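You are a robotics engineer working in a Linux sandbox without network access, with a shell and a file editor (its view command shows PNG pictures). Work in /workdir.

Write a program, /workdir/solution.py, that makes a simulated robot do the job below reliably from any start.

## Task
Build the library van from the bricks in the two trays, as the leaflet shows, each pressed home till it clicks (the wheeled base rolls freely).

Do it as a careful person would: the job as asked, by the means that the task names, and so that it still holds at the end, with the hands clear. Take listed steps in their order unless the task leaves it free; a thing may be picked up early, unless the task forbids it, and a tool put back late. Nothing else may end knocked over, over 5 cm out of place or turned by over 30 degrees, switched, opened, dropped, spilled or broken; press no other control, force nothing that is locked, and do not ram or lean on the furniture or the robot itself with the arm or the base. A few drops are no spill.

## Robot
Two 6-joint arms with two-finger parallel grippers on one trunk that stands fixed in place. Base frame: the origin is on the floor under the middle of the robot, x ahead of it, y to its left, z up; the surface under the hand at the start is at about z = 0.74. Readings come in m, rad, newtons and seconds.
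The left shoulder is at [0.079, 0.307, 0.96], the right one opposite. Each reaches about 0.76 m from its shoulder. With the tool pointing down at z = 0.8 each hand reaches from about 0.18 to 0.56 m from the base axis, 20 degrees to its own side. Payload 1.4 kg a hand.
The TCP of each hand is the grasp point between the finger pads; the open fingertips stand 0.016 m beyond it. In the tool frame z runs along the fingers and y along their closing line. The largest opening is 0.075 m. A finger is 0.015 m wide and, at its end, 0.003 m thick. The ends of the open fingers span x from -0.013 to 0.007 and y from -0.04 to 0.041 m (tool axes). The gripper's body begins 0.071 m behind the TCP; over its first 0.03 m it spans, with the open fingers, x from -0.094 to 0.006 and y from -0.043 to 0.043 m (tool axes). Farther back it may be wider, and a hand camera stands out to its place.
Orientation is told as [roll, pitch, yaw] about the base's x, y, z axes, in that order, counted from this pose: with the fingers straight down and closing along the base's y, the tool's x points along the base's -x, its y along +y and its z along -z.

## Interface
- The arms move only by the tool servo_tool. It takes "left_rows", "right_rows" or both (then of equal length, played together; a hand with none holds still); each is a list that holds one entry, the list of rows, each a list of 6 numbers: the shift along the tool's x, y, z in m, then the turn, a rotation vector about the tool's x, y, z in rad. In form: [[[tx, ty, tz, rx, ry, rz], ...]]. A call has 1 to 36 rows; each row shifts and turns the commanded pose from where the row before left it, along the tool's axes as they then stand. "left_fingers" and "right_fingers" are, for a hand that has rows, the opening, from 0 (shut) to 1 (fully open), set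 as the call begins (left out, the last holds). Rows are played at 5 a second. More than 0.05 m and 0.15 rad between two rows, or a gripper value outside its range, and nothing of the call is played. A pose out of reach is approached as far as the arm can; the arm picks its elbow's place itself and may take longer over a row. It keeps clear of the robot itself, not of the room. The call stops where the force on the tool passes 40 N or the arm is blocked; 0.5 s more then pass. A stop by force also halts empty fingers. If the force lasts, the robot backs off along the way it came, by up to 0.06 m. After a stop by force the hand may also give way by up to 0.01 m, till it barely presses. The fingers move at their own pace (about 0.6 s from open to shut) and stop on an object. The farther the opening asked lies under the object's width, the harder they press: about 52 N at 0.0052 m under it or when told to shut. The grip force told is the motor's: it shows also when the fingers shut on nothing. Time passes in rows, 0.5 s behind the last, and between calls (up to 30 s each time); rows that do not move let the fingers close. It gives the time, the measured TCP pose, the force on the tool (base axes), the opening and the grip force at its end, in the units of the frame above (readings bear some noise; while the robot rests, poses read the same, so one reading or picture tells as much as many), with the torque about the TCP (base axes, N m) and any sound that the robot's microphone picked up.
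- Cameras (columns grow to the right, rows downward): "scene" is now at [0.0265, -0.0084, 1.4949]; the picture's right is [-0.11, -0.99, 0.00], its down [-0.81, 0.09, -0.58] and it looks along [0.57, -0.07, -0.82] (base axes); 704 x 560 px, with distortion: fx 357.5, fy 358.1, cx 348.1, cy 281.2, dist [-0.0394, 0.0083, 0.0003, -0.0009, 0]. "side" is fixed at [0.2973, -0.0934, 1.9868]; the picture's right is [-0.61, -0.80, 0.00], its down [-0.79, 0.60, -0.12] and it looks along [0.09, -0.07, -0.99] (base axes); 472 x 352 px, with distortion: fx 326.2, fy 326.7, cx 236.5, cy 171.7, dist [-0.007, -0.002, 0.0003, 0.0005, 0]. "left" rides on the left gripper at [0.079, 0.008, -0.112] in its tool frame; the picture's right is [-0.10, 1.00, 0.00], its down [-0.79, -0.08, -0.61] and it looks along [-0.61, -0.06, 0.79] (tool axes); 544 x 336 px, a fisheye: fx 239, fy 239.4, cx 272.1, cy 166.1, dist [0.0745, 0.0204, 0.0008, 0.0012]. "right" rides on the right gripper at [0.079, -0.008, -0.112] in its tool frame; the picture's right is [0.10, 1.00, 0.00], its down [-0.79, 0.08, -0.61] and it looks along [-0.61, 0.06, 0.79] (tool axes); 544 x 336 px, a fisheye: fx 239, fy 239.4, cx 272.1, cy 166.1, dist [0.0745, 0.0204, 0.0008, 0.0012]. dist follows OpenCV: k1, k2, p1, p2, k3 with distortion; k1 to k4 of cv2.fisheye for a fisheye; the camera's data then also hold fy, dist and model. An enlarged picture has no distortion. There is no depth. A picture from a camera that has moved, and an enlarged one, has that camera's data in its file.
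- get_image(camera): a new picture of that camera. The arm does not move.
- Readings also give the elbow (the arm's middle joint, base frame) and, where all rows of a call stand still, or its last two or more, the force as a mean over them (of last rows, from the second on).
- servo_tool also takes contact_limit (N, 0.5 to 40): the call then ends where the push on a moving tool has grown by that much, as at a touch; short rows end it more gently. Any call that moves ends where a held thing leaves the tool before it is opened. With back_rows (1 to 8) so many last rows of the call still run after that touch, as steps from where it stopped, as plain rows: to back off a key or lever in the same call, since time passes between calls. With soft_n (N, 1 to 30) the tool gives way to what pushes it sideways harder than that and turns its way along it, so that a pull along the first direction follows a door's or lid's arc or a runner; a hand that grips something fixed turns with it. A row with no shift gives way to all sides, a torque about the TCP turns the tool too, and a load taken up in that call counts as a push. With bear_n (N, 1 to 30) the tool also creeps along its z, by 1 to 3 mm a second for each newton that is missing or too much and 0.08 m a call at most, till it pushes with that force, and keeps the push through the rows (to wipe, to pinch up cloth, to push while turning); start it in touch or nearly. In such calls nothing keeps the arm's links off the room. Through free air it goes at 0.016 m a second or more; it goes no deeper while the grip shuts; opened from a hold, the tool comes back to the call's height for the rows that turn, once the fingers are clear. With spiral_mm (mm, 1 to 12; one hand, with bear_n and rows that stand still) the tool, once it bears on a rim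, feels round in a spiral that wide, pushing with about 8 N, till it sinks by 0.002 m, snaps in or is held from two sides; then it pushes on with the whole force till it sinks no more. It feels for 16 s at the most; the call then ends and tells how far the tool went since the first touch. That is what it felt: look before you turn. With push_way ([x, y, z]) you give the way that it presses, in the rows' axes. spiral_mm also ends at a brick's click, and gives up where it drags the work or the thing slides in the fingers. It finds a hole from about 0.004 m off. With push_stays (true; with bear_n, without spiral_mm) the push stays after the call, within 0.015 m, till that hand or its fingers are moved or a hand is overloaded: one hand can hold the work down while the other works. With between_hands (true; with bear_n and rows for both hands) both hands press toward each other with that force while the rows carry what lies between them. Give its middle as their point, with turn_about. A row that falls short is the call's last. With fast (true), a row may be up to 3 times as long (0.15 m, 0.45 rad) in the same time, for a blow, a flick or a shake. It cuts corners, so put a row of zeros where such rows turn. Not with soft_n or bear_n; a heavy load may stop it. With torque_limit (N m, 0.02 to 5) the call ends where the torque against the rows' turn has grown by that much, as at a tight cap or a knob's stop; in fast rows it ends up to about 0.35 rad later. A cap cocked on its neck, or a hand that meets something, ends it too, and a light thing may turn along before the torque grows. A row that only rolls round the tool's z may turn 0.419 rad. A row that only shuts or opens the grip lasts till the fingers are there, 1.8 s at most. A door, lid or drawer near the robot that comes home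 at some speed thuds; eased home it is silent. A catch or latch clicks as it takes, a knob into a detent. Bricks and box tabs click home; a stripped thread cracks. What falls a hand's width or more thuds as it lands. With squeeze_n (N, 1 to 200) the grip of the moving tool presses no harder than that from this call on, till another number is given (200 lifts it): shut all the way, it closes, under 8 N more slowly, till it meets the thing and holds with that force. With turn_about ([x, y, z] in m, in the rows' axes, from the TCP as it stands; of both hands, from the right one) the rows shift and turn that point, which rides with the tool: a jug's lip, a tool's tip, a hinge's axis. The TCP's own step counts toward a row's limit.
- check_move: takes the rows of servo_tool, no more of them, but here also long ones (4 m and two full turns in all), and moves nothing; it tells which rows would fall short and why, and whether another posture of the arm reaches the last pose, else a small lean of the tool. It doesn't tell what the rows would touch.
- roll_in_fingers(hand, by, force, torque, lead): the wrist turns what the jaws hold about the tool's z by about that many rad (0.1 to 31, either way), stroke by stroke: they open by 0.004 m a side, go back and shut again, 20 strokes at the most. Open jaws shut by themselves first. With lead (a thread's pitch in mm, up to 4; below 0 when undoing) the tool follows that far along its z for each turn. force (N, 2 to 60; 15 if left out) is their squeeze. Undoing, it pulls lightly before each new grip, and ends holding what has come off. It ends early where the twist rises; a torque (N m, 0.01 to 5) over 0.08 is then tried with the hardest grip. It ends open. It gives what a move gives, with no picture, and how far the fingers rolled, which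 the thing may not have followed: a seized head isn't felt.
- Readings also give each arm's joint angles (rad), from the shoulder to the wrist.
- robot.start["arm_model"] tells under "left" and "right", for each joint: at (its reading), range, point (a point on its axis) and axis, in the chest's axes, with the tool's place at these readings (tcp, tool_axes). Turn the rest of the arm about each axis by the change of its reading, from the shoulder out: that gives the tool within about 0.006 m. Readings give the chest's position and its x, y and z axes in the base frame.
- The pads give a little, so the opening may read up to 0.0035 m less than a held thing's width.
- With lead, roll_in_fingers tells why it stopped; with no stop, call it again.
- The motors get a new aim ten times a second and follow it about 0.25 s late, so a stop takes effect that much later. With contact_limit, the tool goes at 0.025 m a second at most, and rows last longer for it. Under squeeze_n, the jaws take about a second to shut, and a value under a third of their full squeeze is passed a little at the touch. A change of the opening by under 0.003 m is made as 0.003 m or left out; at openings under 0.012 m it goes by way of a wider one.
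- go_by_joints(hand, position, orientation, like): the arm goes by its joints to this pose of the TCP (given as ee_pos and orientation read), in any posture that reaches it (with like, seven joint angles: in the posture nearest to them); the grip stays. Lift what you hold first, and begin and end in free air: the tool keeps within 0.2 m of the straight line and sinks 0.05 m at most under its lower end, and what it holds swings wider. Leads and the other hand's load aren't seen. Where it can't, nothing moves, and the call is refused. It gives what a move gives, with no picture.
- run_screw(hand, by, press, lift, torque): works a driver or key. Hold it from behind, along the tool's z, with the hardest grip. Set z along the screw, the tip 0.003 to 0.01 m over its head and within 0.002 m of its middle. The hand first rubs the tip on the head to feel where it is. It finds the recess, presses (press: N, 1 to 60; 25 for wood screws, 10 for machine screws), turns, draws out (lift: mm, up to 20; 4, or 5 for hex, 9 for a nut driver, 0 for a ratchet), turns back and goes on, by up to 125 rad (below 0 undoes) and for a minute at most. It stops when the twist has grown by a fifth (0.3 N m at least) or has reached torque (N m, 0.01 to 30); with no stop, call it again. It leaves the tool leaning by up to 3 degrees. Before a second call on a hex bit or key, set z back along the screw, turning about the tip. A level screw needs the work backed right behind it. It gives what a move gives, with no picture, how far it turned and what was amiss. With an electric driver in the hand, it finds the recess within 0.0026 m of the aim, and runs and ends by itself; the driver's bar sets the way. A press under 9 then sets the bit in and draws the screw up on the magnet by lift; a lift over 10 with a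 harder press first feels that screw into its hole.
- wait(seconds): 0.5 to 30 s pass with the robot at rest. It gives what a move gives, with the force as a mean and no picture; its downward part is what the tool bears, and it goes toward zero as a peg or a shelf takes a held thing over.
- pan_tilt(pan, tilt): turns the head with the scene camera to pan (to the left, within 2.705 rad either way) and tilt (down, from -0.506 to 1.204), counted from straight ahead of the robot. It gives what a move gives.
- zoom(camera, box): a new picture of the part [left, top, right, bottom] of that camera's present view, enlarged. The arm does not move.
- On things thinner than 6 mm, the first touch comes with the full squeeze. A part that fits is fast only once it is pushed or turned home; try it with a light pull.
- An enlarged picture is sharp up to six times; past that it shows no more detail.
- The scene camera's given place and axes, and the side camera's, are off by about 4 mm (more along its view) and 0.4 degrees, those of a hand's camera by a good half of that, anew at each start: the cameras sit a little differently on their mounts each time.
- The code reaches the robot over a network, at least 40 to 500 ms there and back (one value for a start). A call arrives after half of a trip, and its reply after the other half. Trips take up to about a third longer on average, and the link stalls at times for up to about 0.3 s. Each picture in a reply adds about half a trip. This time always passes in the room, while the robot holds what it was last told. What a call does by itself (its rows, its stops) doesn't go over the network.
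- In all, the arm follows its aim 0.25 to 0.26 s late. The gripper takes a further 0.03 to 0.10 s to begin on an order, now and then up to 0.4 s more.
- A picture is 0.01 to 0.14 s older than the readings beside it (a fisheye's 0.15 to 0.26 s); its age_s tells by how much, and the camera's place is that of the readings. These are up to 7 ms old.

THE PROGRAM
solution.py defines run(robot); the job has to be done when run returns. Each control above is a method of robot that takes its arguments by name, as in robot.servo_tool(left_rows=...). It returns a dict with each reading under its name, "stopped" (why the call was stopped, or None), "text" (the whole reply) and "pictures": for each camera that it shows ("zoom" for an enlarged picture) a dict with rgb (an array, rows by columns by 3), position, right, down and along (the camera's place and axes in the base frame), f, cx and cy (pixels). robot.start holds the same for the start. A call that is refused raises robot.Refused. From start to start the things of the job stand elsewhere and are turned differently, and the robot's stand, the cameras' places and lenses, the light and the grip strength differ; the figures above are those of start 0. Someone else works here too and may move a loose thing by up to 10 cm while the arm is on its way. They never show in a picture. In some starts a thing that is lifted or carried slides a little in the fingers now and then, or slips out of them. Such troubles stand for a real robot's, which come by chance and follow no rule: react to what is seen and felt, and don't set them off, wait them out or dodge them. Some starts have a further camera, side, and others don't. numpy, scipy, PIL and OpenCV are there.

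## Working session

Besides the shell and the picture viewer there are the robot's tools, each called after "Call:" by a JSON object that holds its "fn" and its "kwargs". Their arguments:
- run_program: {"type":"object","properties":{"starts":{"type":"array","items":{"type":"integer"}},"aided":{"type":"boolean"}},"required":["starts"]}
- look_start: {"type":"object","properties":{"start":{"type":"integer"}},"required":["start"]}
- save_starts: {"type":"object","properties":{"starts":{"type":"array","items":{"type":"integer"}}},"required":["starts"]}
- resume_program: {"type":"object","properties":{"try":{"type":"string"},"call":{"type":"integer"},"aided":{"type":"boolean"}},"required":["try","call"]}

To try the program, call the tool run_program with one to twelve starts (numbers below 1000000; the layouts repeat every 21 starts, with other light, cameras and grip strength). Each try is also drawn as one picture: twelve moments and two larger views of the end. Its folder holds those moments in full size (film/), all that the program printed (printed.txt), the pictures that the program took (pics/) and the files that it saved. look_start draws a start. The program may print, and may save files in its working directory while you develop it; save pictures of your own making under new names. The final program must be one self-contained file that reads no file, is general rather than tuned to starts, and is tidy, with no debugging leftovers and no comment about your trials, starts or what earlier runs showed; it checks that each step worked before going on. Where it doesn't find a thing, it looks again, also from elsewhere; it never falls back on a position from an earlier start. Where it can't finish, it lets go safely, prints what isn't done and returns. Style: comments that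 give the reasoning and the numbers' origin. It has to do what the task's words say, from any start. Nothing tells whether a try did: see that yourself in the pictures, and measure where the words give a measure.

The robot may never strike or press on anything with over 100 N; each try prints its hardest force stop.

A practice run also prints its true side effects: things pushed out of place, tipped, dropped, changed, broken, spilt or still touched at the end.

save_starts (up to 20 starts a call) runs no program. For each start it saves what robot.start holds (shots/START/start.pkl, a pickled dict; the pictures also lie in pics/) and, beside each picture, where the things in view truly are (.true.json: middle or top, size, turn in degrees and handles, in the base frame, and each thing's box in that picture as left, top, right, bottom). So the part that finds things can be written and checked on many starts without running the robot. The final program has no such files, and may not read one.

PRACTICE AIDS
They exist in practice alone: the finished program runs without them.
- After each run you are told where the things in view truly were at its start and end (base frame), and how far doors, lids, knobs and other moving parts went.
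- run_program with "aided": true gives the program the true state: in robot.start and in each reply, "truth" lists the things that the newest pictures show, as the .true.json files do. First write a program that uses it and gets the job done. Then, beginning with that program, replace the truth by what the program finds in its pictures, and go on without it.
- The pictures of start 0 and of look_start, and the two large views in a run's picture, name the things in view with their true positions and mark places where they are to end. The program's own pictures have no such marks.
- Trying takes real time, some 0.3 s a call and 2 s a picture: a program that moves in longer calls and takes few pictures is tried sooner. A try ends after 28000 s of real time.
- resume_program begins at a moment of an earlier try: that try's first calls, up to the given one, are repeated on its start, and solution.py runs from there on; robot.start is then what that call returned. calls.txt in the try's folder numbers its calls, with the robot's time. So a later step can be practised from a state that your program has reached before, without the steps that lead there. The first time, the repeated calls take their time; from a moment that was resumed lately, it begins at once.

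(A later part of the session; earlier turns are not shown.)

```bash
cd /workdir && cat src/30_vision.py src/35_survey.py
```

```text
# ---------------------------------------------------------------------------
# Fitting a model to a picture
# ---------------------------------------------------------------------------

class Picture:
    """An enlarged (so undistorted) picture, with the camera's pose in the base frame."""

    def __init__(self, data, camera=None):
        self.rgb = np.asarray(data["rgb"])
        self.f, self.centre = data["f"], np.array([data["cx"], data["cy"]])
        self.size = np.array(self.rgb.shape[1::-1])
        self.camera = camera_pose(data) if camera is None else camera
        self.smooth = cv2.GaussianBlur(self.rgb.astype(np.float32), (0, 0), 1.0)
        self.slopes = [cv2.Sobel(self.smooth, cv2.CV_32F, 1 - axis, axis, scale=1 / 8) for axis in (0, 1)]
        # What counts as a faint edge: well above the grain, and less where it is dark.
        grain = np.median(np.abs(self.slopes[0][::3, ::3]))
        light = cv2.blur(self.smooth.mean(2), (7, 7))
        self.faint = (1.0 + 4 * grain) * (0.35 + light / 220)
        self.fields = {}

    @property
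    def eye(self):
        return self.camera[:3, 3]

    def cut_out(self, cut):
        """The part [rows, columns] as a picture of its own."""
        other = copy.copy(self)
        other.rgb, other.smooth, other.faint = self.rgb[cut], self.smooth[cut], self.faint[cut]
        other.slopes, other.fields = [slope[cut] for slope in self.slopes], {}
        other.centre = self.centre - (cut[1].start, cut[0].start)
        other.size = np.array(other.rgb.shape[1::-1])
        return other

    def project(self, points):
        """Pixels and depths of base-frame points."""
        local = apply(inverse(self.camera), points)
        depth = np.maximum(local[..., 2:], 1e-3)
        return self.f * local[..., :2] / depth + self.centre, depth[..., 0]

    def on_level(self, pixels, height):
        """Where the rays of these pixels meet a level plane."""
        pixels = np.asarray(pixels, float)
        rays = np.concatenate([(pixels - self.centre) / self.f, np.ones_like(pixels[..., :1])], -1)
        rays = rays @ self.camera[:3, :3].T
        return self.eye + rays * (height - self.eye[2]) / rays[..., 2:]

    def holds(self, pixels, margin=2):
        return ((pixels > margin) & (pixels < self.size - 1 - margin)).all(-1)

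    def scale_at(self, point):
        """Pixels per metre there."""
        return self.f / self.project(point)[1]

    def sample(self, image, pixels):
        pixels = np.asarray(pixels, np.float32)
        grid = pixels.reshape(len(pixels), -1, 2)
        found = cv2.remap(image, grid, None, cv2.INTER_LINEAR, borderMode=cv2.BORDER_REPLICATE)
        return found.reshape(pixels.shape[:-1] + image.shape[2:])

    def edges_across(self, pixels, normals, reach):
        """Offsets and weights (0 to 1) of all edges that cross each short search line."""
        steps = np.arange(-reach - 1, reach + 2)
        spots = pixels[:, None] + steps[:, None] * normals[:, None]
        gx, gy = (self.sample(slope, spots) for slope in self.slopes)
        nx, ny = normals[:, 0, None, None], normals[:, 1, None, None]
        across = np.sqrt(((gx * nx + gy * ny) ** 2).mean(2))
        along = np.sqrt(((gx * ny - gy * nx) ** 2).mean(2))
        before, here, after = across[:, :-2], across[:, 1:-1], across[:, 2:]
        peak = (here > before) & (here >= after)
        offsets = steps[1:-1] + np.where(peak, 0.5 * (before - after) / (before - 2 * here + after - 1e-9), 0)
        faint = self.sample(self.faint, spots[:, 1:-1])
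        clear = np.maximum(here - 1.5 * along[:, 1:-1], 0) ** 2
        return offsets, peak * clear / (here ** 2 + faint ** 2)

    def direction_field(self, shrink):
        """Edge direction (doubled angle) times certainty, at a coarser scale."""
        if shrink not in self.fields:
            small = cv2.resize(self.smooth, None, fx=1 / shrink, fy=1 / shrink, interpolation=cv2.INTER_AREA)
            faint = cv2.resize(self.faint, small.shape[1::-1], interpolation=cv2.INTER_AREA)
            gx, gy = (cv2.Sobel(small, cv2.CV_32F, 1 - axis, axis, scale=1 / 8) for axis in (0, 1))
            xx, yy, xy = (gx * gx).mean(2), (gy * gy).mean(2), (gx * gy).mean(2)
            norm = xx + yy + (faint * (1 + 0.5 * shrink)) ** 2
            self.fields[shrink] = np.dstack([(xx - yy) / norm, 2 * xy / norm])
        return self.fields[shrink]


def camera_pose(data):
    return axes_pose([data[axis] for axis in ("right", "down", "along")], data["position"])


def visible_edges(picture, shape, frame, screens=None):
    """The model's edge points that neither it nor the screens (base frame) hide."""
    edges = shape.seen_from(apply(inverse(frame), picture.eye))
    if screens is not None:
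        edges = edges[~screens.hide(apply(frame, edges[:, :3]), picture.eye, grow=0.7 * MM)]
    return edges


def trace(picture, edges, frame):
    """Pixels of edge points and the edges' normals in the picture."""
    pixels = picture.project(apply(frame, edges[:, :3]))[0]
    tangents = picture.project(apply(frame, edges[:, :3] + 1e-4 * edges[:, 3:]))[0] - pixels
    tangents /= np.linalg.norm(tangents, axis=1)[:, None] + 1e-12
    return pixels, tangents[:, ::-1] * (1, -1)


def search(picture, shape, guesses, reach, screens=None, cell=0.9 * MM):
    """Slide each guess over the picture; give (score, pose) of its best match, best first.

    A match scores the agreement of the edges' directions, which averages to
    nothing over clutter. The pose is moved square to its most upright axis.
    """
    scale = picture.scale_at(apply(guesses[0], shape.middle))
    shrink = max(1, round(scale * cell))
    span = int(reach * scale / shrink) + 1
    field = cv2.copyMakeBorder(picture.direction_field(shrink), *[2 * span] * 4, cv2.BORDER_CONSTANT)
    windows = np.lib.stride_tricks.sliding_window_view(field, (2 * span + 1, 2 * span + 1), (0, 1))
    matches = []
    for guess in guesses:
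        edges = visible_edges(picture, shape, guess, screens)
        edges = edges[np.linspace(0, len(edges) - 1, min(len(edges), 400)).astype(int)]
        pixels, normals = trace(picture, edges, guess)
        cells = np.rint((pixels + 0.5) / shrink - 0.5).astype(int) + span
        inside = ((cells >= 0) & (cells < windows.shape[1::-1])).all(1)
        if inside.sum() < 12:
            continue
        nx, ny = normals[inside].T
        wanted = np.stack([nx * nx - ny * ny, 2 * nx * ny], 1).astype(np.float32)
        scores = np.tensordot(wanted, windows[cells[inside, 1], cells[inside, 0]], 2) / len(edges)
        row, column = np.unravel_index(scores.argmax(), scores.shape)
        middle = apply(guess, shape.middle)
        pixel = picture.project(middle)[0] + (np.array([column, row]) - span) * shrink
        ray = picture.camera[:3, :3] @ np.r_[(pixel - picture.centre) / picture.f, 1]
        normal = guess[:3, upright_axis(guess)]
        spot = picture.eye + ray * ((middle - picture.eye) @ normal) / (ray @ normal)
        matches.append((float(scores.max()), pose(position=spot - middle) @ guess))
    return sorted(matches, key=lambda match: -match[0])


class Fit:
    """A fitted pose, the share of the model's edge points found there, and how many there are."""

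    def __init__(self, frame, score=0.0, count=0):
        self.frame, self.score, self.count = frame, score, count


def lying_spread(frame, sideways, height, tilt, yaw):
    """The spread, for refine, of something that lies on a level."""
    upright = np.arange(3) == upright_axis(frame)
    return np.r_[np.where(upright, height, sideways), np.where(upright, yaw, tilt)]


def refine(picture, shape, guess, spread, reach=2 * MM, screens=None, prior=None):
    """Pull the model's edges onto the picture's.

    spread: how far the pose may be from the prior (default: the guess), as three
    shifts and three turns in the model's axes. Every edge near a model point
    pulls on it, inside a window that narrows step by step.
    """
    frame, prior = guess, guess if prior is None else prior
    stiffness = np.diag(1 / np.asarray(spread, float) ** 2)
    widest = max(2.0, reach * picture.scale_at(apply(guess, shape.middle)))
    for stage, window in enumerate((widest, max(2.0, widest / 2), 2.0)):
        if stage != 1:
            edges = visible_edges(picture, shape, frame, screens)
        pixels, normals = trace(picture, edges, frame)
        inside = picture.holds(pixels)
        if inside.sum() < 12:
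            return Fit(guess)
        points, pixels, normals = edges[inside, :3], pixels[inside], normals[inside]
        offsets, weights = picture.edges_across(pixels, normals, int(window) + 2)
        # How each point moves along its normal when the pose changes.
        local = inverse(picture.camera) @ frame
        x, y, z = apply(local, points).T
        nx, ny = normals.T
        pull = np.stack([nx, ny, -(nx * x + ny * y) / z], 1) * (picture.f / z)[:, None] @ local[:3, :3]
        rates = np.hstack([pull, np.cross(points, pull)])
        away, change = twist_of(inverse(prior) @ frame), np.zeros(6)
        for width in np.geomspace(window / 2, max(0.8, window / 5), 7):
            near = weights * np.exp(-0.5 * ((offsets - (rates @ change)[:, None]) / width) ** 2)
            total = near.sum(1)
            targets = (near * offsets).sum(1) / (total + 1e-9)
            # Neighbouring points err alike, so each counts as thrice as vague as the window.
            trust = total / (total + 0.3) / (3 * width) ** 2
            normal = rates.T @ (rates * trust[:, None]) + stiffness
            change = np.linalg.solve(normal, rates.T @ (trust * targets) - stiffness @ away)
        frame = frame @ pose_of(change)
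    return Fit(frame, float(near.max(1).mean()), len(points))


# ---------------------------------------------------------------------------
# Finding the things on the table with the scene camera
# ---------------------------------------------------------------------------

TABLE = 0.74                        # height of the table, as the task gives it
TRAY_FLOOR, TRAY_RIM_TOP, TRAY_RIM = 6 * MM, 13 * MM, 6 * MM

# Hue (degrees) of each plastic with the table as grey, and the least saturation:
# the warm ones have to stand out from the wood of the trays' rims.
HUES = {"red": (2, 0.65), "orange": (24, 0.7), "yellow": (41, 0.7), "green": (139, 0.45),
        "teal": (176, 0.35), "blue": (219, 0.5), "purple": (268, 0.4)}


def lens_pixels(data, local):
    """Where points, in the camera's axes, fall in its plain (distorted) picture."""
    local = np.asarray(local, float)
    off_axis = np.hypot(local[..., 0], local[..., 1]) + 1e-9
    if data["model"] == "fisheye":
        radius, terms = np.arctan2(off_axis, local[..., 2]), data["dist"]
    else:
        radius, terms = off_axis / local[..., 2], data["dist"][:2]
    radius = radius * (1 + sum(k * radius ** (2 * i + 2) for i, k in enumerate(terms)))
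    return local[..., :2] * (radius / off_axis)[..., None] * (data["f"], data["fy"]) + (data["cx"], data["cy"])


def stitch(tiles):
    """Enlarged pictures of one camera at rest as one picture, blended where they overlap."""
    f = float(np.median([tile["f"] for tile in tiles]))
    corners = np.array([(-tile["cx"] / tile["f"], -tile["cy"] / tile["f"]) for tile in tiles]) * f
    extents = np.array([np.array(tile["rgb"].shape[1::-1]) * f / tile["f"] for tile in tiles])
    origin = corners.min(0)
    size = tuple(int(n) for n in (corners + extents).max(0) - origin)
    total, weight = np.zeros(size[::-1] + (3,), np.float32), np.zeros(size[::-1], np.float32)
    for tile, corner in zip(tiles, corners):
        place = np.c_[np.eye(2) * f / tile["f"], corner - origin]
        inward = [np.minimum(np.arange(n), np.arange(n)[::-1]) for n in tile["rgb"].shape[:2]]
        share = cv2.warpAffine(np.minimum.outer(*inward).astype(np.float32), place, size)
        total += share[..., None] * cv2.warpAffine(tile["rgb"].astype(np.float32), place, size,
                                                   flags=cv2.INTER_CUBIC, borderMode=cv2.BORDER_REPLICATE)
        weight += share
    rgb = (total / (weight[..., None] + 1e-6)).clip(0, 255).astype(np.uint8)
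    return dict(tiles[0], rgb=rgb, f=f, cx=-origin[0], cy=-origin[1])


def disc(diameter):
    return cv2.getStructuringElement(cv2.MORPH_ELLIPSE, (int(diameter) | 1,) * 2)


def morph(mask, operation, diameter):
    return cv2.morphologyEx(mask.astype(np.uint8), operation, disc(diameter)) > 0


def table_grey(colours):
    """The table's colour among colours from the table and the trays: their less red half."""
    colours = colours.reshape(-1, 3)
    redness = colours[:, 0] / (colours.sum(1) + 1)
    return np.median(colours[redness <= np.median(redness)], 0)


def hue_saturation_value(image, grey):
    return cv2.split(cv2.cvtColor((image / grey).astype(np.float32), cv2.COLOR_RGB2HSV))


def hue_gap(hue, other):
    return np.abs((hue - other + 180) % 360 - 180)


def colour_masks(image, grey):
    hue, saturation, value = hue_saturation_value(image, grey)
    nearest = np.argmin([hue_gap(hue, h) for h, _ in HUES.values()], 0)
    masks = {name: (nearest == i) & (hue_gap(hue, h) < 25) & (saturation > least) & (value > 0.2)
             for i, (name, (h, least)) in enumerate(HUES.items())}
    masks["black"] = (value < 0.33) & ~np.any(list(masks.values()), 0)
    return masks


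class Furniture:
    """The table's front edge, the trays and the leaflet, from a plain scene picture."""

    STEP = 2 * MM

    def __init__(self, data):
        xs, ys = np.arange(0.14, 0.92, self.STEP), np.arange(-0.85, 0.85, self.STEP)
        self.origin = np.array([xs[0], ys[0]])
        x, y = np.meshgrid(xs, ys, indexing="ij")

        def from_above(height):
            local = apply(inverse(camera_pose(data)), np.dstack([x, y, np.full_like(x, height)]))
            return cv2.remap(cv2.GaussianBlur(data["rgb"].astype(np.float32), (0, 0), 0.7),
                             lens_pixels(data, local).astype(np.float32), None, cv2.INTER_LINEAR)

        view = from_above(TABLE)
        grey = table_grey(view[(x > 0.32) & (x < 0.66) & (np.abs(y) < 0.45)])
        hue, saturation, value = hue_saturation_value(view, grey)
        # The floor and the table's edge band are wood: walk from the robot until the wood ends.
        wood = (saturation > 0.25) | (value < 0.5)
        self.front = float(xs[np.argmax(wood[:, np.abs(ys) < 0.3].mean(1) < 0.35)])

        # The table's sides are the two edges, about 1.2 m apart, that run all the way back from there.
        step = np.abs(np.roll(view, 2, 1) - np.roll(view, -2, 1)).max(2)[(xs > self.front + 0.01) & (xs < 0.8)]
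        lines = np.sqrt(np.percentile(step, 30, axis=0)) * (np.abs(ys) < 0.83)
        pairs = np.add.outer(lines, lines) * (np.abs(ys - ys[:, None] - 1.2) < 0.03)
        self.sides = ys[list(np.unravel_index(pairs.argmax(), pairs.shape))]

        # The leaflet is the one wide thing behind the parts that is brighter than the table.
        paper = morph((value > 1.08 * np.median(value[(x > 0.6) & (np.abs(y) < 0.4) & (x < 0.7)]))
                      & (x > 0.6) & (np.abs(y) < 0.42) & (saturation < 0.25) & (hue_gap(hue, 350) > 25),
                      cv2.MORPH_CLOSE, 5)
        self.leaflet = self.near_edge(paper, value)

        hue, saturation, value = hue_saturation_value(from_above(TABLE + TRAY_RIM_TOP), grey)
        tray = ((hue_gap(hue, 350) < 25) & (saturation > 0.08) | (hue_gap(hue, 30) < 20) & (saturation > 0.25))
        tray = morph(tray & self.on_table(x, y, 0.01) & (x > self.front + 0.02), cv2.MORPH_CLOSE, 3)
        self.trays = [self.rectangle_in(tray & (side * y > -0.05)) for side in (1, -1)]
        self.trays = [tray for tray in self.trays if tray is not None]
        self.solids = self.make_solids()

    def largest(self, mask, narrowest):
        """Outline points (base frame) of the largest patch, without holes and narrow outgrowths."""
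        filled = np.zeros(mask.shape, np.uint8)
        cv2.drawContours(filled, cv2.findContours(mask.astype(np.uint8), cv2.RETR_EXTERNAL,
                                                  cv2.CHAIN_APPROX_NONE)[0], -1, 1, -1)
        outlines = cv2.findContours(morph(filled, cv2.MORPH_OPEN, narrowest / self.STEP).astype(np.uint8),
                                    cv2.RETR_EXTERNAL, cv2.CHAIN_APPROX_NONE)[0]
        if not outlines:
            return None
        return max(outlines, key=cv2.contourArea)[:, 0, ::-1] * self.STEP + self.origin

    def near_edge(self, mask, value):
        """The two ends of the leaflet's foot: a line through the mask's near side, as far as an edge runs there."""
        outline = self.largest(mask, 0.05)
        if outline is None:
            return None
        ys = np.linspace(outline[:, 1].min() + 0.06, outline[:, 1].max() - 0.06, 15)
        xs = np.array([outline[np.abs(outline[:, 1] - y) < 2 * self.STEP, 0].min() for y in ys])
        slope = np.median((xs[7:] - xs[:-7]) / (ys[7:] - ys[:-7]))
        crossing, middle = np.median(xs - slope * ys), ys.mean()
        ys = middle + np.arange(-0.36, 0.36, self.STEP)
        cells = np.rint((np.c_[crossing + slope * ys, ys] - self.origin) / self.STEP).astype(int)
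        across = value[np.clip(cells[:, :1] + np.arange(-5, 6), 0, len(value) - 1), cells[:, 1:]]
        edge = morph(np.ptp(across, axis=1)[None] > 0.06, cv2.MORPH_CLOSE, 7)[0] | (np.abs(ys - middle) < 0.07)
        run = np.cumsum(~edge)
        ends = ys[run == run[len(ys) // 2]][[0, -1]]
        return np.c_[crossing + slope * ends, ends]

    def rectangle_in(self, mask):
        """Pose and half sizes of a tray. Medians of its sides ignore bricks that touch it."""
        outline = self.largest(mask, 0.06)
        if outline is None:
            return None
        middle = (outline.min(0) + outline.max(0)) / 2

        def sides(yaw):
            local = (outline - middle) @ turn((0, 0, yaw))[:2, :2]
            axis = np.abs(local / np.abs(local).max(0)).argmax(1)
            groups = [local[(axis == a) & (sign * local[:, a] > 0), a] for a in (0, 1) for sign in (-1, 1)]
            places = np.array([np.median(group) for group in groups])
            return sum(np.minimum(np.abs(g - p), 4 * MM).sum() for g, p in zip(groups, places)), places

        yaw = min(np.arange(-45, 45, 0.5) * DEG, key=lambda yaw: sides(yaw)[0])
        places = sides(yaw)[1].reshape(2, 2)
        return flat(*middle, TABLE, yaw) @ shift(*places.mean(1)), np.ptp(places, axis=1) / 2 + self.STEP / 2

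    def make_solids(self):
        hulls = []
        for frame, (x, y) in self.trays:
            rims = (((-x, -y), (TRAY_RIM - x, y)), ((x - TRAY_RIM, -y), (x, y)),
                    ((-x, -y), (x, TRAY_RIM - y)), ((-x, y - TRAY_RIM), (x, y)))
            hulls += [apply(frame, box_corners((*low, -0.02), (*high, TRAY_RIM_TOP))) for low, high in rims]
        if self.leaflet is not None:
            hulls.append([(x + back, y, TABLE + z) for x, y in self.leaflet
                          for back, z in ((0, -0.02), (0.05, 0.3), (0.15, 0.3), (0.15, -0.02))])
        return Solids(hulls)

    def level(self, point):
        """Height of what lies under this point: the table or a tray's floor."""
        inside = any((np.abs(apply(inverse(frame), np.r_[point[:2], TABLE])[:2]) < half).all()
                     for frame, half in self.trays)
        return TABLE + inside * TRAY_FLOOR

    def on_table(self, x, y, margin):
        return (x > self.front + margin) & (x < 0.8) & (y > self.sides[0] + margin) & (y < self.sides[1] - margin)

    def on_leaflet(self, x, y):
        """Mask of the points of the table that lie behind the leaflet's foot."""
        if self.leaflet is None:
            return np.zeros(np.shape(x), bool)
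        (x0, y0), (x1, y1) = self.leaflet
        return (x > np.interp(y, (y0, y1), (x0, x1)) - 6 * MM) & (y > y0 - 0.01) & (y < y1 + 0.01)

    def settled(self, shape, frame):
        """The pose in which a part near this one lies flat on what is under it."""
        axis = upright_axis(frame)
        rotation = turn_onto(frame[:3, axis] * np.sign(frame[2, axis]), (0, 0, 1)) @ frame[:3, :3]
        height = self.level(apply(frame, shape.middle)) - (shape.corners @ rotation[2]).min()
        return pose(rotation, (*frame[:2, 3], height))


def silhouette(picture, shape, frame, grow=0):
    """Mask of the picture that the shape covers."""
    mask = np.zeros(picture.rgb.shape[:2], np.uint8)
    for hull in shape.solids.hulls:
        outline = cv2.convexHull(np.rint(picture.project(apply(frame, hull))[0]).astype(np.int32))
        cv2.fillConvexPoly(mask, outline, 1)
        if grow:
            cv2.polylines(mask, [outline], True, 1, 2 * grow)
    return mask > 0


class Part:
    """A loose thing as last seen."""

    def __init__(self, colour, kind, frame=np.eye(4), shape=None):
        self.colour, self.kind, self.frame, self.shape = colour, kind, frame, shape or SHAPES[kind]
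        self.evidence = 0.0     # how clearly the scene camera showed it
        self.seen_as = None     # what ties a hand's sightings of it together

    def __str__(self):
        return f"{self.colour} {self.kind}"

    @property
    def middle(self):
        return apply(self.frame, self.shape.middle)

    def overlaps(self, other):
        inner = box_points(self.shape.middle + (self.shape.box.hulls[0] - self.shape.middle) * 0.75, 5 * MM)
        return other.shape.box.distance(apply(inverse(other.frame) @ self.frame, inner)).min() < -MM


def distinct_yaws(model):
    """The yaws that differ to the eye, as closely as the part's size needs."""
    upright = model.frame[2, 2] > 0.9
    span = 360 // len(symmetries(model.kind)) if upright and model.shape is SHAPES[model.kind] else 360
    size = max(model.shape.high - model.shape.low)
    return np.arange(0, span, 15 if size < 0.025 else 9 if size < 0.05 else 6 if size < 0.1 else 4) * DEG


def matches_near(picture, mask, models, pixel, reach, furniture):
    """Parts like these models (which give a kind and how it lies) around a pixel of a colour's mask."""
    for model in models:
        shape = model.shape
        lying = furniture.settled(shape, shift(*picture.on_level(pixel, TABLE + 0.015)) @ model.frame)
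        middle = apply(lying, shape.middle)
        spot = picture.on_level(pixel, middle[2])
        guesses = [flat(*spot, yaw) @ shift(*-middle) @ lying for yaw in distinct_yaws(model)]
        for _, guess in search(picture, shape, guesses, reach, cell=1.3 * MM)[:3]:
            guess = furniture.settled(shape, guess)
            fit = refine(picture, shape, guess, lying_spread(guess, 0.01, 0.0005, 0.005, 0.2), 2.5 * MM)
            if fit.count:
                part = Part(model.colour, model.kind, fit.frame, shape)
                filled = mask[silhouette(picture, shape, fit.frame)].mean()
                # Edges found count for a model and edges missed against it, so a
                # small part does not win by fitting a piece of a large one.
                part.evidence = fit.count * (fit.score * min(1.0, filled / 0.8) - 0.2)
                part.score = fit.score
                yield part


def best_set(candidates, wanted):
    """Of these candidates, those with most evidence that neither overlap nor are more than is wanted."""
    distinct = []
    for part in sorted(candidates, key=lambda part: -part.evidence):
        if not any(other.kind == part.kind and np.linalg.norm(other.middle - part.middle) < 5 * MM
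                   for other in distinct):
            distinct.append(part)

    def best(rest, wanted):
        rest = [part for part in rest if part.kind in wanted]
        if not rest:
            return []
        first, still_wanted = rest[0], list(wanted)
        still_wanted.remove(first.kind)
        apart = [part for part in rest[1:] if not clashes[id(first), id(part)]]
        return max([first] + best(apart, still_wanted), best(rest[1:], wanted),
                   key=lambda parts: sum(part.evidence for part in parts))

    distinct = distinct[:18]
    clashes = {(id(a), id(b)): a.overlaps(b) or b.overlaps(a) for a, b in itertools.combinations(distinct, 2)}
    return best(distinct, wanted)


class Overview:
    """The scene camera's enlarged view of the table, sorted by colours."""

    def __init__(self, picture, furniture):
        self.picture, self.furniture = picture, furniture
        pixels = np.dstack(np.meshgrid(*(np.arange(n, dtype=np.float32) for n in picture.size)))
        x, y, _ = cv2.split(picture.on_level(pixels, TABLE))
        self.open = furniture.on_table(x, y, -0.004) & ~furniture.on_leaflet(x, y)
        grey = table_grey(picture.smooth[self.open & (x > 0.32) & (x < 0.66) & (np.abs(y) < 0.45)][::50])
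        self.colours = colour_masks(picture.smooth, grey)
        # White parts hardly differ from the table in colour, but they are full of edges.
        _, saturation, value = hue_saturation_value(picture.smooth, grey)
        coloured = np.any(list(self.colours.values()), 0) | (saturation > 0.28)
        steep = np.sqrt((picture.slopes[0] ** 2 + picture.slopes[1] ** 2).mean(2)) > 1.3 * picture.faint
        edgy = morph(steep & self.open & ~morph(coloured, cv2.MORPH_DILATE, 9), cv2.MORPH_CLOSE, 19)
        self.seeds = dict(self.colours, white=morph(edgy, cv2.MORPH_OPEN, 9),
                          black=morph(morph(self.colours["black"], cv2.MORPH_CLOSE, 9), cv2.MORPH_OPEN, 11))
        self.colours["white"] = ~coloured & (value > 0.6)
        self.colours["black"] = self.colours["black"] | coloured | edgy     # the base gets built on

    def candidates(self, models):
        """All that looks like one of these models, which are of one colour."""
        picture, colour, found = self.picture, models[0].colour, []
        rest = morph(self.seeds[colour] & self.open, cv2.MORPH_OPEN, 3)
        for _ in range(30):
            # The thickest patch that is left comes first.
            density = cv2.blur(rest.astype(np.float32), (41, 41))
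            pixel = np.array(cv2.minMaxLoc(cv2.blur(density, (21, 21)))[3])
            scale = picture.scale_at(picture.on_level(pixel, TABLE))
            if density.max() * 41 ** 2 < 110 * (MM * scale) ** 2:
                break
            reach = 0.07 if colour == "black" else 0.03
            half = int((reach + max(max(model.shape.high - model.shape.low) for model in models) * 0.7) * scale)
            corner = np.maximum(pixel - half, 0)
            cut = np.s_[corner[1]:pixel[1] + half, corner[0]:pixel[0] + half]
            detail = picture.cut_out(cut)
            parts = [part for part in matches_near(detail, self.colours[colour][cut], models,
                                                   pixel - corner, reach, self.furniture)
                     if part.evidence > 5 and self.furniture.on_table(*part.middle[:2], 0)
                     and not self.furniture.on_leaflet(*part.middle[:2])]
            found += parts
            before = rest[cut].sum()
            for part in sorted(parts, key=lambda part: -part.evidence)[:1]:
                rest[cut] &= ~silhouette(detail, part.shape, part.frame, grow=5)
            if before - rest[cut].sum() < 100:
                rest = cv2.circle(rest.astype(np.uint8), tuple(map(int, pixel)), 32, 0, -1) > 0
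        return found

    def find(self, wanted):
        """The wanted parts (models, one for each), as far as they are found. They get masked out."""
        parts = []
        for colour in sorted({model.colour for model in wanted}, key=lambda colour: colour == "white"):
            models = [model for model in wanted if model.colour == colour]
            found = best_set(self.candidates(list({model.kind: model for model in models}.values())),
                             [model.kind for model in models])
            for part in found:
                self.open &= ~silhouette(self.picture, part.shape, part.frame)
            parts += found
        return parts
```

```bash
cd /workdir && cat src/40_arm.py src/45_hand.py src/50_plan.py
```

```text
# ---------------------------------------------------------------------------
# Arms
# ---------------------------------------------------------------------------

FINGERS_DOWN = np.diag([-1.0, 1.0, -1.0])
JOINTS = [0, 1, 3, 4, 5, 6]         # the third of the seven readings is no joint
SHOULDER, WRIST = 1, [3, 4, 5]      # among those six

# The joints' figures (rad) come from moving each one slowly to and fro.
PRE_SLIDING = 2.5e-3    # travel over which a joint's friction builds up
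RUN_UP = 0.018          # travel after which it slides steadily, and so stops where it is meant to
BACKLASH = np.array([3.7, 1.5, 0.3, 0.8, 2.0, 1.5]) * 1e-3      # half the play of each gear
# N m per rad, from how far the command has to lead for a given force.
STIFFNESS = np.array([80.0, 80.0, 80.0, 10.0, 10.0, 10.0])
STILL = [0.0] * 6


class Trouble(Exception):
    """A step did not work out."""


class Linkage:
    """Forward and inverse kinematics from the robot's arm model."""

    def __init__(self, start, hand):
        model = start["arm_model"][hand]
        chest = np.array(start["chest position"]).round(2)
        self.at = np.array(model["at"])[JOINTS]
        self.limits = np.array(model["range"])[JOINTS]
        self.points = np.array(model["point"])[JOINTS] + chest
        self.axes = np.array([unit(model["axis"][joint]) for joint in JOINTS])
        self.tool = axes_pose(model["tool_axes"], np.array(model["tcp"]) + chest)
        # The last two axes cross in the wrist point, which lies in the plane of
        # the three parallel joints.
        self.wrist = self.points[4] + self.axes[4] * (self.axes[4] @ (self.points[5] - self.points[4]))
        self.wrist_in_tool = apply(inverse(self.tool), self.wrist)
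        self.outward = np.cross(self.axes[1], (0, 0, 1))
        self.upper = self.in_plane(self.points[2] - self.points[1])
        self.fore = self.in_plane(self.points[3] - self.points[2])
        self.straight = self.at[2] - np.angle(self.fore / self.upper)

    def in_plane(self, vector):
        """A vector of the arm's plane as a complex number whose angle grows with the joints'."""
        return vector[..., 2] + 1j * (vector @ self.outward)

    def chain(self, joints):
        """The tool's pose, and each joint's axis and a point on it."""
        frame, axes, points = np.eye(4), [], []
        for axis, point, angle in zip(self.axes, self.points, joints - self.at):
            axes.append(frame[:3, :3] @ axis)
            points.append(apply(frame, point))
            rotation = turn(axis * angle)
            frame = frame @ pose(rotation, point - rotation @ point)
        return frame @ self.tool, np.array(axes), np.array(points)

    def forward(self, joints):
        return self.chain(joints)[0]

    def jacobian(self, joints, in_tool):
        """Speed of a point that rides on the tool (rows 0-2) and its turn (rows 3-5) per joint."""
        tool, axes, points = self.chain(joints)
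        return np.vstack([np.cross(axes, apply(tool, in_tool) - points).T, axes.T])

    def solve(self, tools):
        """Joint angles (elbow up, unlimited) for one pose or many; too far ones get a straight elbow."""
        origin, pitch_axis, rotations = self.points[0], self.axes[1], tools[..., :3, :3]
        wrist = rotations @ self.wrist_in_tool + tools[..., :3, 3] - origin
        swing = wrap(np.arctan2(wrist[..., 1], wrist[..., 0]) - math.atan2(self.outward[1], self.outward[0]))
        back = turns((0, 0, 1), -swing)
        change = back @ rotations @ self.tool[:3, :3].T
        roll_axis = change @ self.axes[5]
        sense = np.sign(np.cross(self.axes[4], self.axes[5]) @ pitch_axis)
        side = sense * (np.arcsin(np.clip(roll_axis @ pitch_axis, -1, 1)) - math.asin(self.axes[5] @ pitch_axis))
        sideways = turns(self.axes[4], side)
        pitch = np.angle(self.in_plane(roll_axis) / self.in_plane(sideways @ self.axes[5]))
        pitched = turns(pitch_axis, pitch)
        rolled = np.swapaxes(pitched @ sideways, -1, -2) @ change @ self.axes[4]
        roll = np.arctan2(rolled @ np.cross(self.axes[5], self.axes[4]), rolled @ self.axes[4])
        span = self.in_plane((back @ wrist[..., None])[..., 0] + origin - self.points[1]
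                             + pitched @ (self.points[3] - self.wrist))
        upper, fore = abs(self.upper), abs(self.fore)
        bend = np.arccos(np.clip((abs(span) ** 2 - upper ** 2 - fore ** 2) / (2 * upper * fore), -1, 1))
        shoulder = np.angle(span / (upper + fore * np.exp(1j * bend)) / self.upper)
        elbow = self.straight + bend - self.at[2]
        joints = self.at + np.stack([swing * self.axes[0][2], shoulder, elbow,
                                     pitch - shoulder - elbow, side, roll], -1)
        joints[..., [3, 5]] = wrap(joints[..., [3, 5]])
        return joints

    def slack(self, joints):
        """Distance (rad) from the nearest end of a joint's range or from the straight elbow."""
        ends = np.minimum(joints - self.limits[:, 0], self.limits[:, 1] - joints).min(-1)
        return np.minimum(ends, (joints[..., 2] - self.straight - 0.1) / 2)

    def reach(self, point):
        """Level distance from the shoulder's upright axis."""
        return np.linalg.norm((point - self.points[0])[..., :2], axis=-1)

    def dead_band(self, joints):
        """How far a command leads a sliding joint: its friction, which grows with its load, over its stiffness."""
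        tool = self.forward(joints)
        slant = np.linalg.norm(tool[:2, 2])
        return np.array([8.5, 5.5 + 44 * self.reach(tool[:3, 3]), 13.5 + 4 * slant,
                         12.8 + 9 * slant, 13.4, 11.5]) * 1e-3


class Arm:
    """One arm, driven joint by joint with the joints' friction and play allowed for."""

    def __init__(self, robot, hand):
        self.robot, self.name = robot, hand
        self.link = Linkage(robot.start, hand)
        self.motors = np.array(robot.start[hand + "_joint angles"])[JOINTS]
        self.play = np.zeros(6)             # motor minus link
        self.aim = self.motors              # the commanded joint angles, as far as they are known
        self.read(robot.start)

    @property
    def joints(self):
        return self.motors - self.play

    def read(self, reply):
        motors = np.array(reply[self.name + "_joint angles"])[JOINTS]
        self.play = np.clip(self.play + motors - self.motors, -BACKLASH, BACKLASH)
        self.motors, self.stopped = motors, reply.get("stopped")
        self.force = np.array(reply[self.name + "_contact_force"])
        self.opening = reply[self.name + "_grip_width"]
        self.clicked = "click" in str(reply.get("heard"))

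    def rows_to(self, aims):
        """Rows that lead the command through these joint angles."""
        rows, last = [], self.link.forward(self.aim)
        for aim in aims:
            step = twist_of(inverse(last) @ self.link.forward(aim))
            parts = math.ceil(max(np.linalg.norm(step[:3]) / 0.045, np.linalg.norm(step[3:]) / 0.135, 1e-6))
            for part in range(1, parts + 1):
                tool = self.link.forward(self.aim + (aim - self.aim) * part / parts)
                rows.append([float(x) for x in twist_of(inverse(last) @ tool)])
                last = tool
            self.aim = np.array(aim)
        return rows

    def command(self, aims, fingers=None):
        """Play these commands. A stop leaves the command near the arm, and is a Trouble."""
        rows = self.rows_to(aims)
        options = {} if fingers is None else {self.name + "_fingers": float(np.clip(fingers / FULL_OPENING, 0, 1))}
        for first in range(0, len(rows), 36):
            reply = self.robot.servo_tool(**{self.name + "_rows": [rows[first:first + 36]]}, **options)
            self.read(reply)
            if self.stopped:
                self.aim = self.motors
                note("STOPPED", why=self.stopped, text=reply["text"][:300])
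                raise Trouble(f"the {self.name} arm was stopped: {self.stopped}")

    def set_fingers(self, opening):
        self.command([self.aim] * 4, opening)

    def follow(self, path, fingers=None, free=True):
        """Go through these joint angles, each command ahead by the joint's play and dead band.

        At the end the commands fall back into the middle of their bands, where the joints stay put.
        """
        joints, play, lead = self.joints, self.play, self.aim - self.motors
        aims, run = [], np.zeros(6)
        for point in path:
            step, band = point - joints, self.link.dead_band(point)
            lead = np.clip(lead + step / PRE_SLIDING * band, -band, band)
            play = np.clip(play + step / PRE_SLIDING * 2 * BACKLASH, -BACKLASH, BACKLASH)
            run = np.where(step * run < 0, 0, run) + step
            joints = point
            aims.append(point + play + lead)
        self.command(aims + [aims[-1]] * 2 + [joints + play], fingers)
        # Where a joint slid freely, its rest tells where the command truly was.
        slid = np.abs(run) > 0.7 * RUN_UP
        self.play = np.where(slid, play, self.play)
        miss = self.motors - (joints + play)
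        if free:
            self.aim = self.aim + slid * miss * np.clip(np.abs(miss) / 0.016, 0.25, 1)

    def settle(self, goal, ways, fingers=None):
        """Bring joints to the goal with a run-up in the given ways (+1 or -1; 0 stays as it is)."""
        start = self.joints
        goal = np.where(ways == 0, start, goal)
        back = goal - ways * np.maximum(RUN_UP, (goal - start) * ways)
        self.follow(joint_path(start, back) + [back] + list(np.linspace(back, goal, 5)[1:]), fingers)


def eased(count):
    """Shares of a way that starts and ends slowly."""
    return (1 - np.cos(np.linspace(0, math.pi, count + 1)[1:])) / 2


def joint_path(start, *stations):
    path = []
    for goal in stations:
        path += [start + (goal - start) * t for t in eased(int(np.abs(goal - start).max() / 0.1) + 2)]
        start = goal
    return path


class Hand(Arm):
    """An arm with its camera, which teaches it where it truly is.

    The errors are: offset and gain of each joint's reading, a shift and a turn of
    the whole arm, and a shift and a turn of the tool against the last joint.
    """

    ERROR_SPREAD = np.r_[[0.04] * 6, 0.01, 0.02, 0.02, 0.02, 0.01, 0.005,
                         0.015, 0.008, 0.008, 0.01, 0.02, 0.01, [0.001] * 3, [0.004] * 3]
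    USUAL = np.array([0, 0.8, 1.3, 1.0, 1.57, 0])       # where the gains have no effect
    UNEXPLAINED = np.r_[[0.8 * MM] * 3, [0.3 * DEG] * 3]    # what this model leaves over in a look

    def __init__(self, robot, hand):
        super().__init__(robot, hand)
        self.lens = robot.start["pictures"][hand]
        self.mount = inverse(self.link.forward(self.joints)) @ camera_pose(self.lens)
        self.sightings = []
        self.set_errors(np.zeros(24))
        self.held = self.hold = None        # the part in the fingers and its pose in the tool's axes

    def set_errors(self, errors):
        self.errors = errors
        self.offsets, self.gains = errors[:6], errors[6:12]
        self.footing = shift(*self.link.points[0]) @ pose_of(errors[12:18]) @ shift(*-self.link.points[0])
        self.flange = pose_of(errors[18:])

    def true_joints(self, joints):
        return joints + self.offsets + self.gains * (joints - self.USUAL)

    def tool_at(self, joints):
        return self.footing @ self.link.forward(self.true_joints(joints)) @ self.flange

    @property
    def tool(self):
        return self.tool_at(self.joints)

    def joints_for(self, tools):
        """Joint readings that put the tool at this pose, or at each of these."""
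        true = self.link.solve(inverse(self.footing) @ tools @ inverse(self.flange))
        return (true - self.offsets + self.gains * self.USUAL) / (1 + self.gains)

    def slack(self, tools):
        return self.link.slack(self.joints_for(tools))

    def learn(self, seen, expected, vagueness, key):
        """Take in that a thing standing level near `expected` was seen at `seen`.

        vagueness: how far its x, y and yaw may be from the expected ones.
        Sightings with the same key are of one thing that has not moved.
        """
        self.sightings = self.sightings[-39:] + [(self.joints, inverse(self.tool) @ seen, expected, vagueness, key)]
        things = {}
        for *_, vagueness, key in self.sightings:
            things.setdefault(key, (24 + 3 * len(things), vagueness))
        spread = np.concatenate([self.ERROR_SPREAD] + [vagueness for _, vagueness in things.values()])
        values = np.r_[self.errors, np.zeros(3 * len(things))]
        for step in range(3):
            normal, pull = np.diag(spread ** -2.0), -values / spread ** 2
            for joints, in_tool, expected, _, key in self.sightings:
                first = things[key][0]
                tool, axes, points = self.link.chain(self.true_joints(joints))
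                tool = self.footing @ tool @ self.flange
                found, (x, y, yaw) = tool @ in_tool, values[first:first + 3]
                truth = shift(x, y) @ expected @ spin(z=yaw)
                miss = np.r_[found[:3, 3] - truth[:3, 3], turn_vector(found[:3, :3] @ truth[:3, :3].T)]
                rates = np.zeros((6, len(values)))
                rates[:, :6] = np.vstack([np.cross(axes, found[:3, 3] - apply(self.footing, points)).T, axes.T])
                rates[:, 6:12] = rates[:, :6] * (joints - self.USUAL)
                for column, frame in ((12, shift(*self.link.points[0])), (18, tool)):
                    rates[:3, column:column + 3] = rates[3:, column + 3:column + 6] = frame[:3, :3]
                    rates[:3, column + 3:column + 6] = np.cross(frame[:3, :3].T, found[:3, 3] - frame[:3, 3]).T
                rates[[0, 1, 5], [first, first + 1, first + 2]] = -1
                weights = self.UNEXPLAINED ** -2.0
                if step:    # a sighting that fits badly counts for less
                    weights = weights / (1 + (miss ** 2 @ weights) / 25)
                normal += rates.T @ (rates * weights[:, None])
                pull -= rates.T @ (weights * miss)
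            values = values + np.linalg.solve(normal, pull)
            self.set_errors(values[:24])
        return self.tool @ self.sightings[-1][1]

    def look(self, points, margin=0.0):
        """An enlarged picture that shows these points with a margin (m) around them."""
        camera = self.tool @ self.mount
        local = apply(inverse(camera), points)
        pixels = lens_pixels(self.lens, local)
        size = np.array(self.lens["rgb"].shape[1::-1])
        # 46 pixels make the sixfold enlargement, past which there is no more detail.
        half = np.ptp(pixels, axis=0).max() / 2 + margin * self.lens["f"] / np.linalg.norm(local.mean(0))
        half = np.clip(half, 46, 120)
        middle = np.clip((pixels.min(0) + pixels.max(0)) / 2, half, size - half)
        box = [int(x) for x in np.r_[middle - half, middle + half]]
        return Picture(self.robot.zoom(camera=self.name, box=box)["pictures"]["zoom"], camera)

    def finger_screens(self):
        return make_fingers(self.opening).solids.moved(self.tool)

    def find_own_fingers(self):
        """Correct the camera's place on its mount by where it sees the open fingers."""
        fingers = make_fingers(self.opening)
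        picture = self.look(apply(self.tool, fingers.edges[:, :3]), 5 * MM)
        guess = search(picture, fingers, [self.tool], 5 * MM)[0][1]
        fit = refine(picture, fingers, guess, [3 * MM] * 3 + [0.003] * 3, 2 * MM, prior=self.tool)
        if fit.score > 0.2:
            self.mount = inverse(fit.frame) @ picture.camera
        return fit

    def glide(self, tool, step=0.008, **options):
        """Go there in a straight line."""
        start = self.tool
        way, rotation = tool[:3, 3] - start[:3, 3], turn_vector(tool[:3, :3] @ start[:3, :3].T)
        count = int(max(np.linalg.norm(way) / step, np.linalg.norm(rotation) / 0.08)) + 2
        path = self.joints_for(np.array([pose(turn(rotation * t) @ start[:3, :3], start[:3, 3] + way * t)
                                         for t in eased(count)]))
        if self.link.slack(path[-1]) < -0.02:
            raise Trouble(f"the {self.name} arm does not reach that far")
        self.follow(path, **options)

    def poise(self, tool, bound_for, fingers=None):
        """Settle at a pose, each joint coming from the side that it will go on from."""
        goal = self.joints_for(tool)
        if self.link.slack(goal) < 0:
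            raise Trouble(f"the {self.name} arm does not reach that far")
        ways = np.where(self.joints_for(bound_for) > goal, 1, -1)
        self.settle(goal, ways, fingers)


# ---------------------------------------------------------------------------
# Grips and free ways
# ---------------------------------------------------------------------------

def finger_points():
    sections = finger_sections(0, 1)
    return np.unique(np.vstack([face_points((a[i - 1], a[i], b[i], b[i - 1]), spacing * MM)
                                for a, b, spacing in zip(sections, sections[1:], (3.5, 5, 10, 14))
                                for i in range(4)]).round(5), axis=0)


FINGER_POINTS = finger_points()
HOUSING_POINTS = np.vstack([box_points(box, 0.016) for box in HOUSING])


def gripper_points(opening):
    finger = FINGER_POINTS + (0, opening / 2, 0)
    return np.vstack([finger, finger * (1, -1, 1), HOUSING_POINTS])


class Obstacles:
    """What the gripper must not touch, apart from the level it stands over."""

    def __init__(self, solids):
        self.solids = solids
        self.lows = np.array([hull.min(0) for hull in solids.hulls]).reshape(-1, 3)
        self.highs = np.array([hull.max(0) for hull in solids.hulls]).reshape(-1, 3)

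    def distance(self, points, far=0.03):
        """Each point's distance from the nearest obstacle, up to `far`."""
        nearest = np.full(len(points), far)
        for index in np.flatnonzero(((self.lows < points.max(0) + far) & (self.highs > points.min(0) - far)).all(1)):
            planes = self.solids.planes[index]
            nearest = np.minimum(nearest, (planes[:, :3] @ points.T + planes[:, 3:]).max(0))
        return nearest

    def room(self, tool, opening, level=TABLE):
        """The gripper's clearance. Its far end counts as nearer: a slight tilt moves that most."""
        local = gripper_points(opening)
        points = apply(tool, local)
        allowance = np.clip(-local[:, 2], 0, 0.08) * 0.05
        above = np.where(local[:, 2] < 0, points[:, 2] - level, np.inf)
        return float((np.minimum(self.distance(points), above) - allowance).min())


def pointing(yaw, tilt=0.0, lean=0.0):
    """The tool's axes. At yaw 0 it closes along y and has its camera toward -x;
    tilt swings the fingers toward +x, lean toward +y."""
    return turn((0, 0, yaw)) @ turn((lean, 0, 0)) @ turn((0, -tilt, 0)) @ FINGERS_DOWN


def squared(hold, shape):
    """A part's pose in the tool's axes once the pads have pressed it flat and into their middle."""
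    axis = np.abs(hold[1, :3]).argmax()
    rotation = turn_onto(hold[:3, axis] * np.sign(hold[1, axis]), (0, 1, 0))
    pivot = np.array([0, 0, FINGERTIP - 5 * MM])
    hold = shift(*pivot) @ pose(rotation) @ shift(*-pivot) @ hold
    return shift(y=-apply(hold, shape.middle)[1]) @ hold


class Grip:
    """A way to take a part: the tool's pose in the part's frame, and the width between the pads."""

    def __init__(self, tool, width, cost):
        self.tool, self.width, self.cost = tool, width, cost


@functools.lru_cache(maxsize=None)
def grips_for(kind, tilts=(0, 15, -15, 25, 35, 45), leans=(0, 10, -10, 18, -18), skews=(0, 15, -15),
              offsets=(0, 8, -8, 16, -16)):
    """Grips on two opposite upright faces, the cheapest first (angles in degrees, offsets in mm)."""
    shape = SHAPES[kind]
    body = np.vstack(shape.bodies.hulls[:1] if kind == "base" else shape.bodies.hulls)
    size, sloped, grips = np.ptp(body, axis=0), kind.startswith("slope"), []
    for quarter in range(0, 360, 15 if kind == "round 1x1" else 90):
        length, width = size[:2] if quarter % 180 == 0 else size[1::-1]
        by_toe = sloped and quarter % 180 > 0
        top = TOE_HEIGHT if by_toe else body[:, 2].max()
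        face = turn((0, 0, quarter * DEG))
        for tilt, lean, skew, offset in itertools.product(tilts, leans, skews, offsets):
            cost = abs(tilt) / 30 + abs(lean) / 5 + abs(skew) / 7 + abs(offset) / 15 + 2 * by_toe
            tilt, lean, skew, offset = tilt * DEG, lean * DEG, skew * DEG, offset * MM
            span = width / math.cos(skew) + min(length, 0.025) * abs(math.tan(skew))
            span = span * math.cos(lean) + min(size[2], 0.015) * abs(math.sin(lean))
            if span > 0.0665 or abs(offset) > max(0, length / 2 - 4.5 * MM - 4 * MM * sloped):
                continue
            # The tips go 11 mm down a brick's faces, which keeps them 4 mm over the studs
            # that it is set among; beside a plate they go down to what it lies on.
            lowest = FINGER_FRONT * abs(math.sin(tilt)) + (span / 2 + 8 * MM) * abs(math.sin(lean))
            depth = (18 if kind.startswith("window") else 13 if kind == "base" else 11) * MM
            rise = width / 2 * abs(math.tan(lean))      # of the upper finger over the middle
            height = max(lowest, top - depth - rise)
            if top - height - rise * math.cos(lean) < (6 if lean else 2) * MM:
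                continue
            # The pad's middle lies behind the tip, and a little away from the camera.
            under = min(top - height, depth)
            tip = (offset + under * (0.5 * math.tan(tilt) - 0.08),
                   (top - height - min(size[2], under) / 2) * math.tan(lean), height)
            tip = face @ tip - (4 * MM * (sloped and not by_toe), 0, 0)
            axes = pointing(quarter * DEG + skew, tilt, lean)
            grips.append(Grip(pose(axes, tip) @ shift(z=-FINGERTIP), span, cost))
    return sorted(grips, key=lambda grip: grip.cost)


def upright_grips(kind):
    return grips_for(kind, (0,), (0,), (0,), (0, 2.5, -2.5, 8, -8))
```

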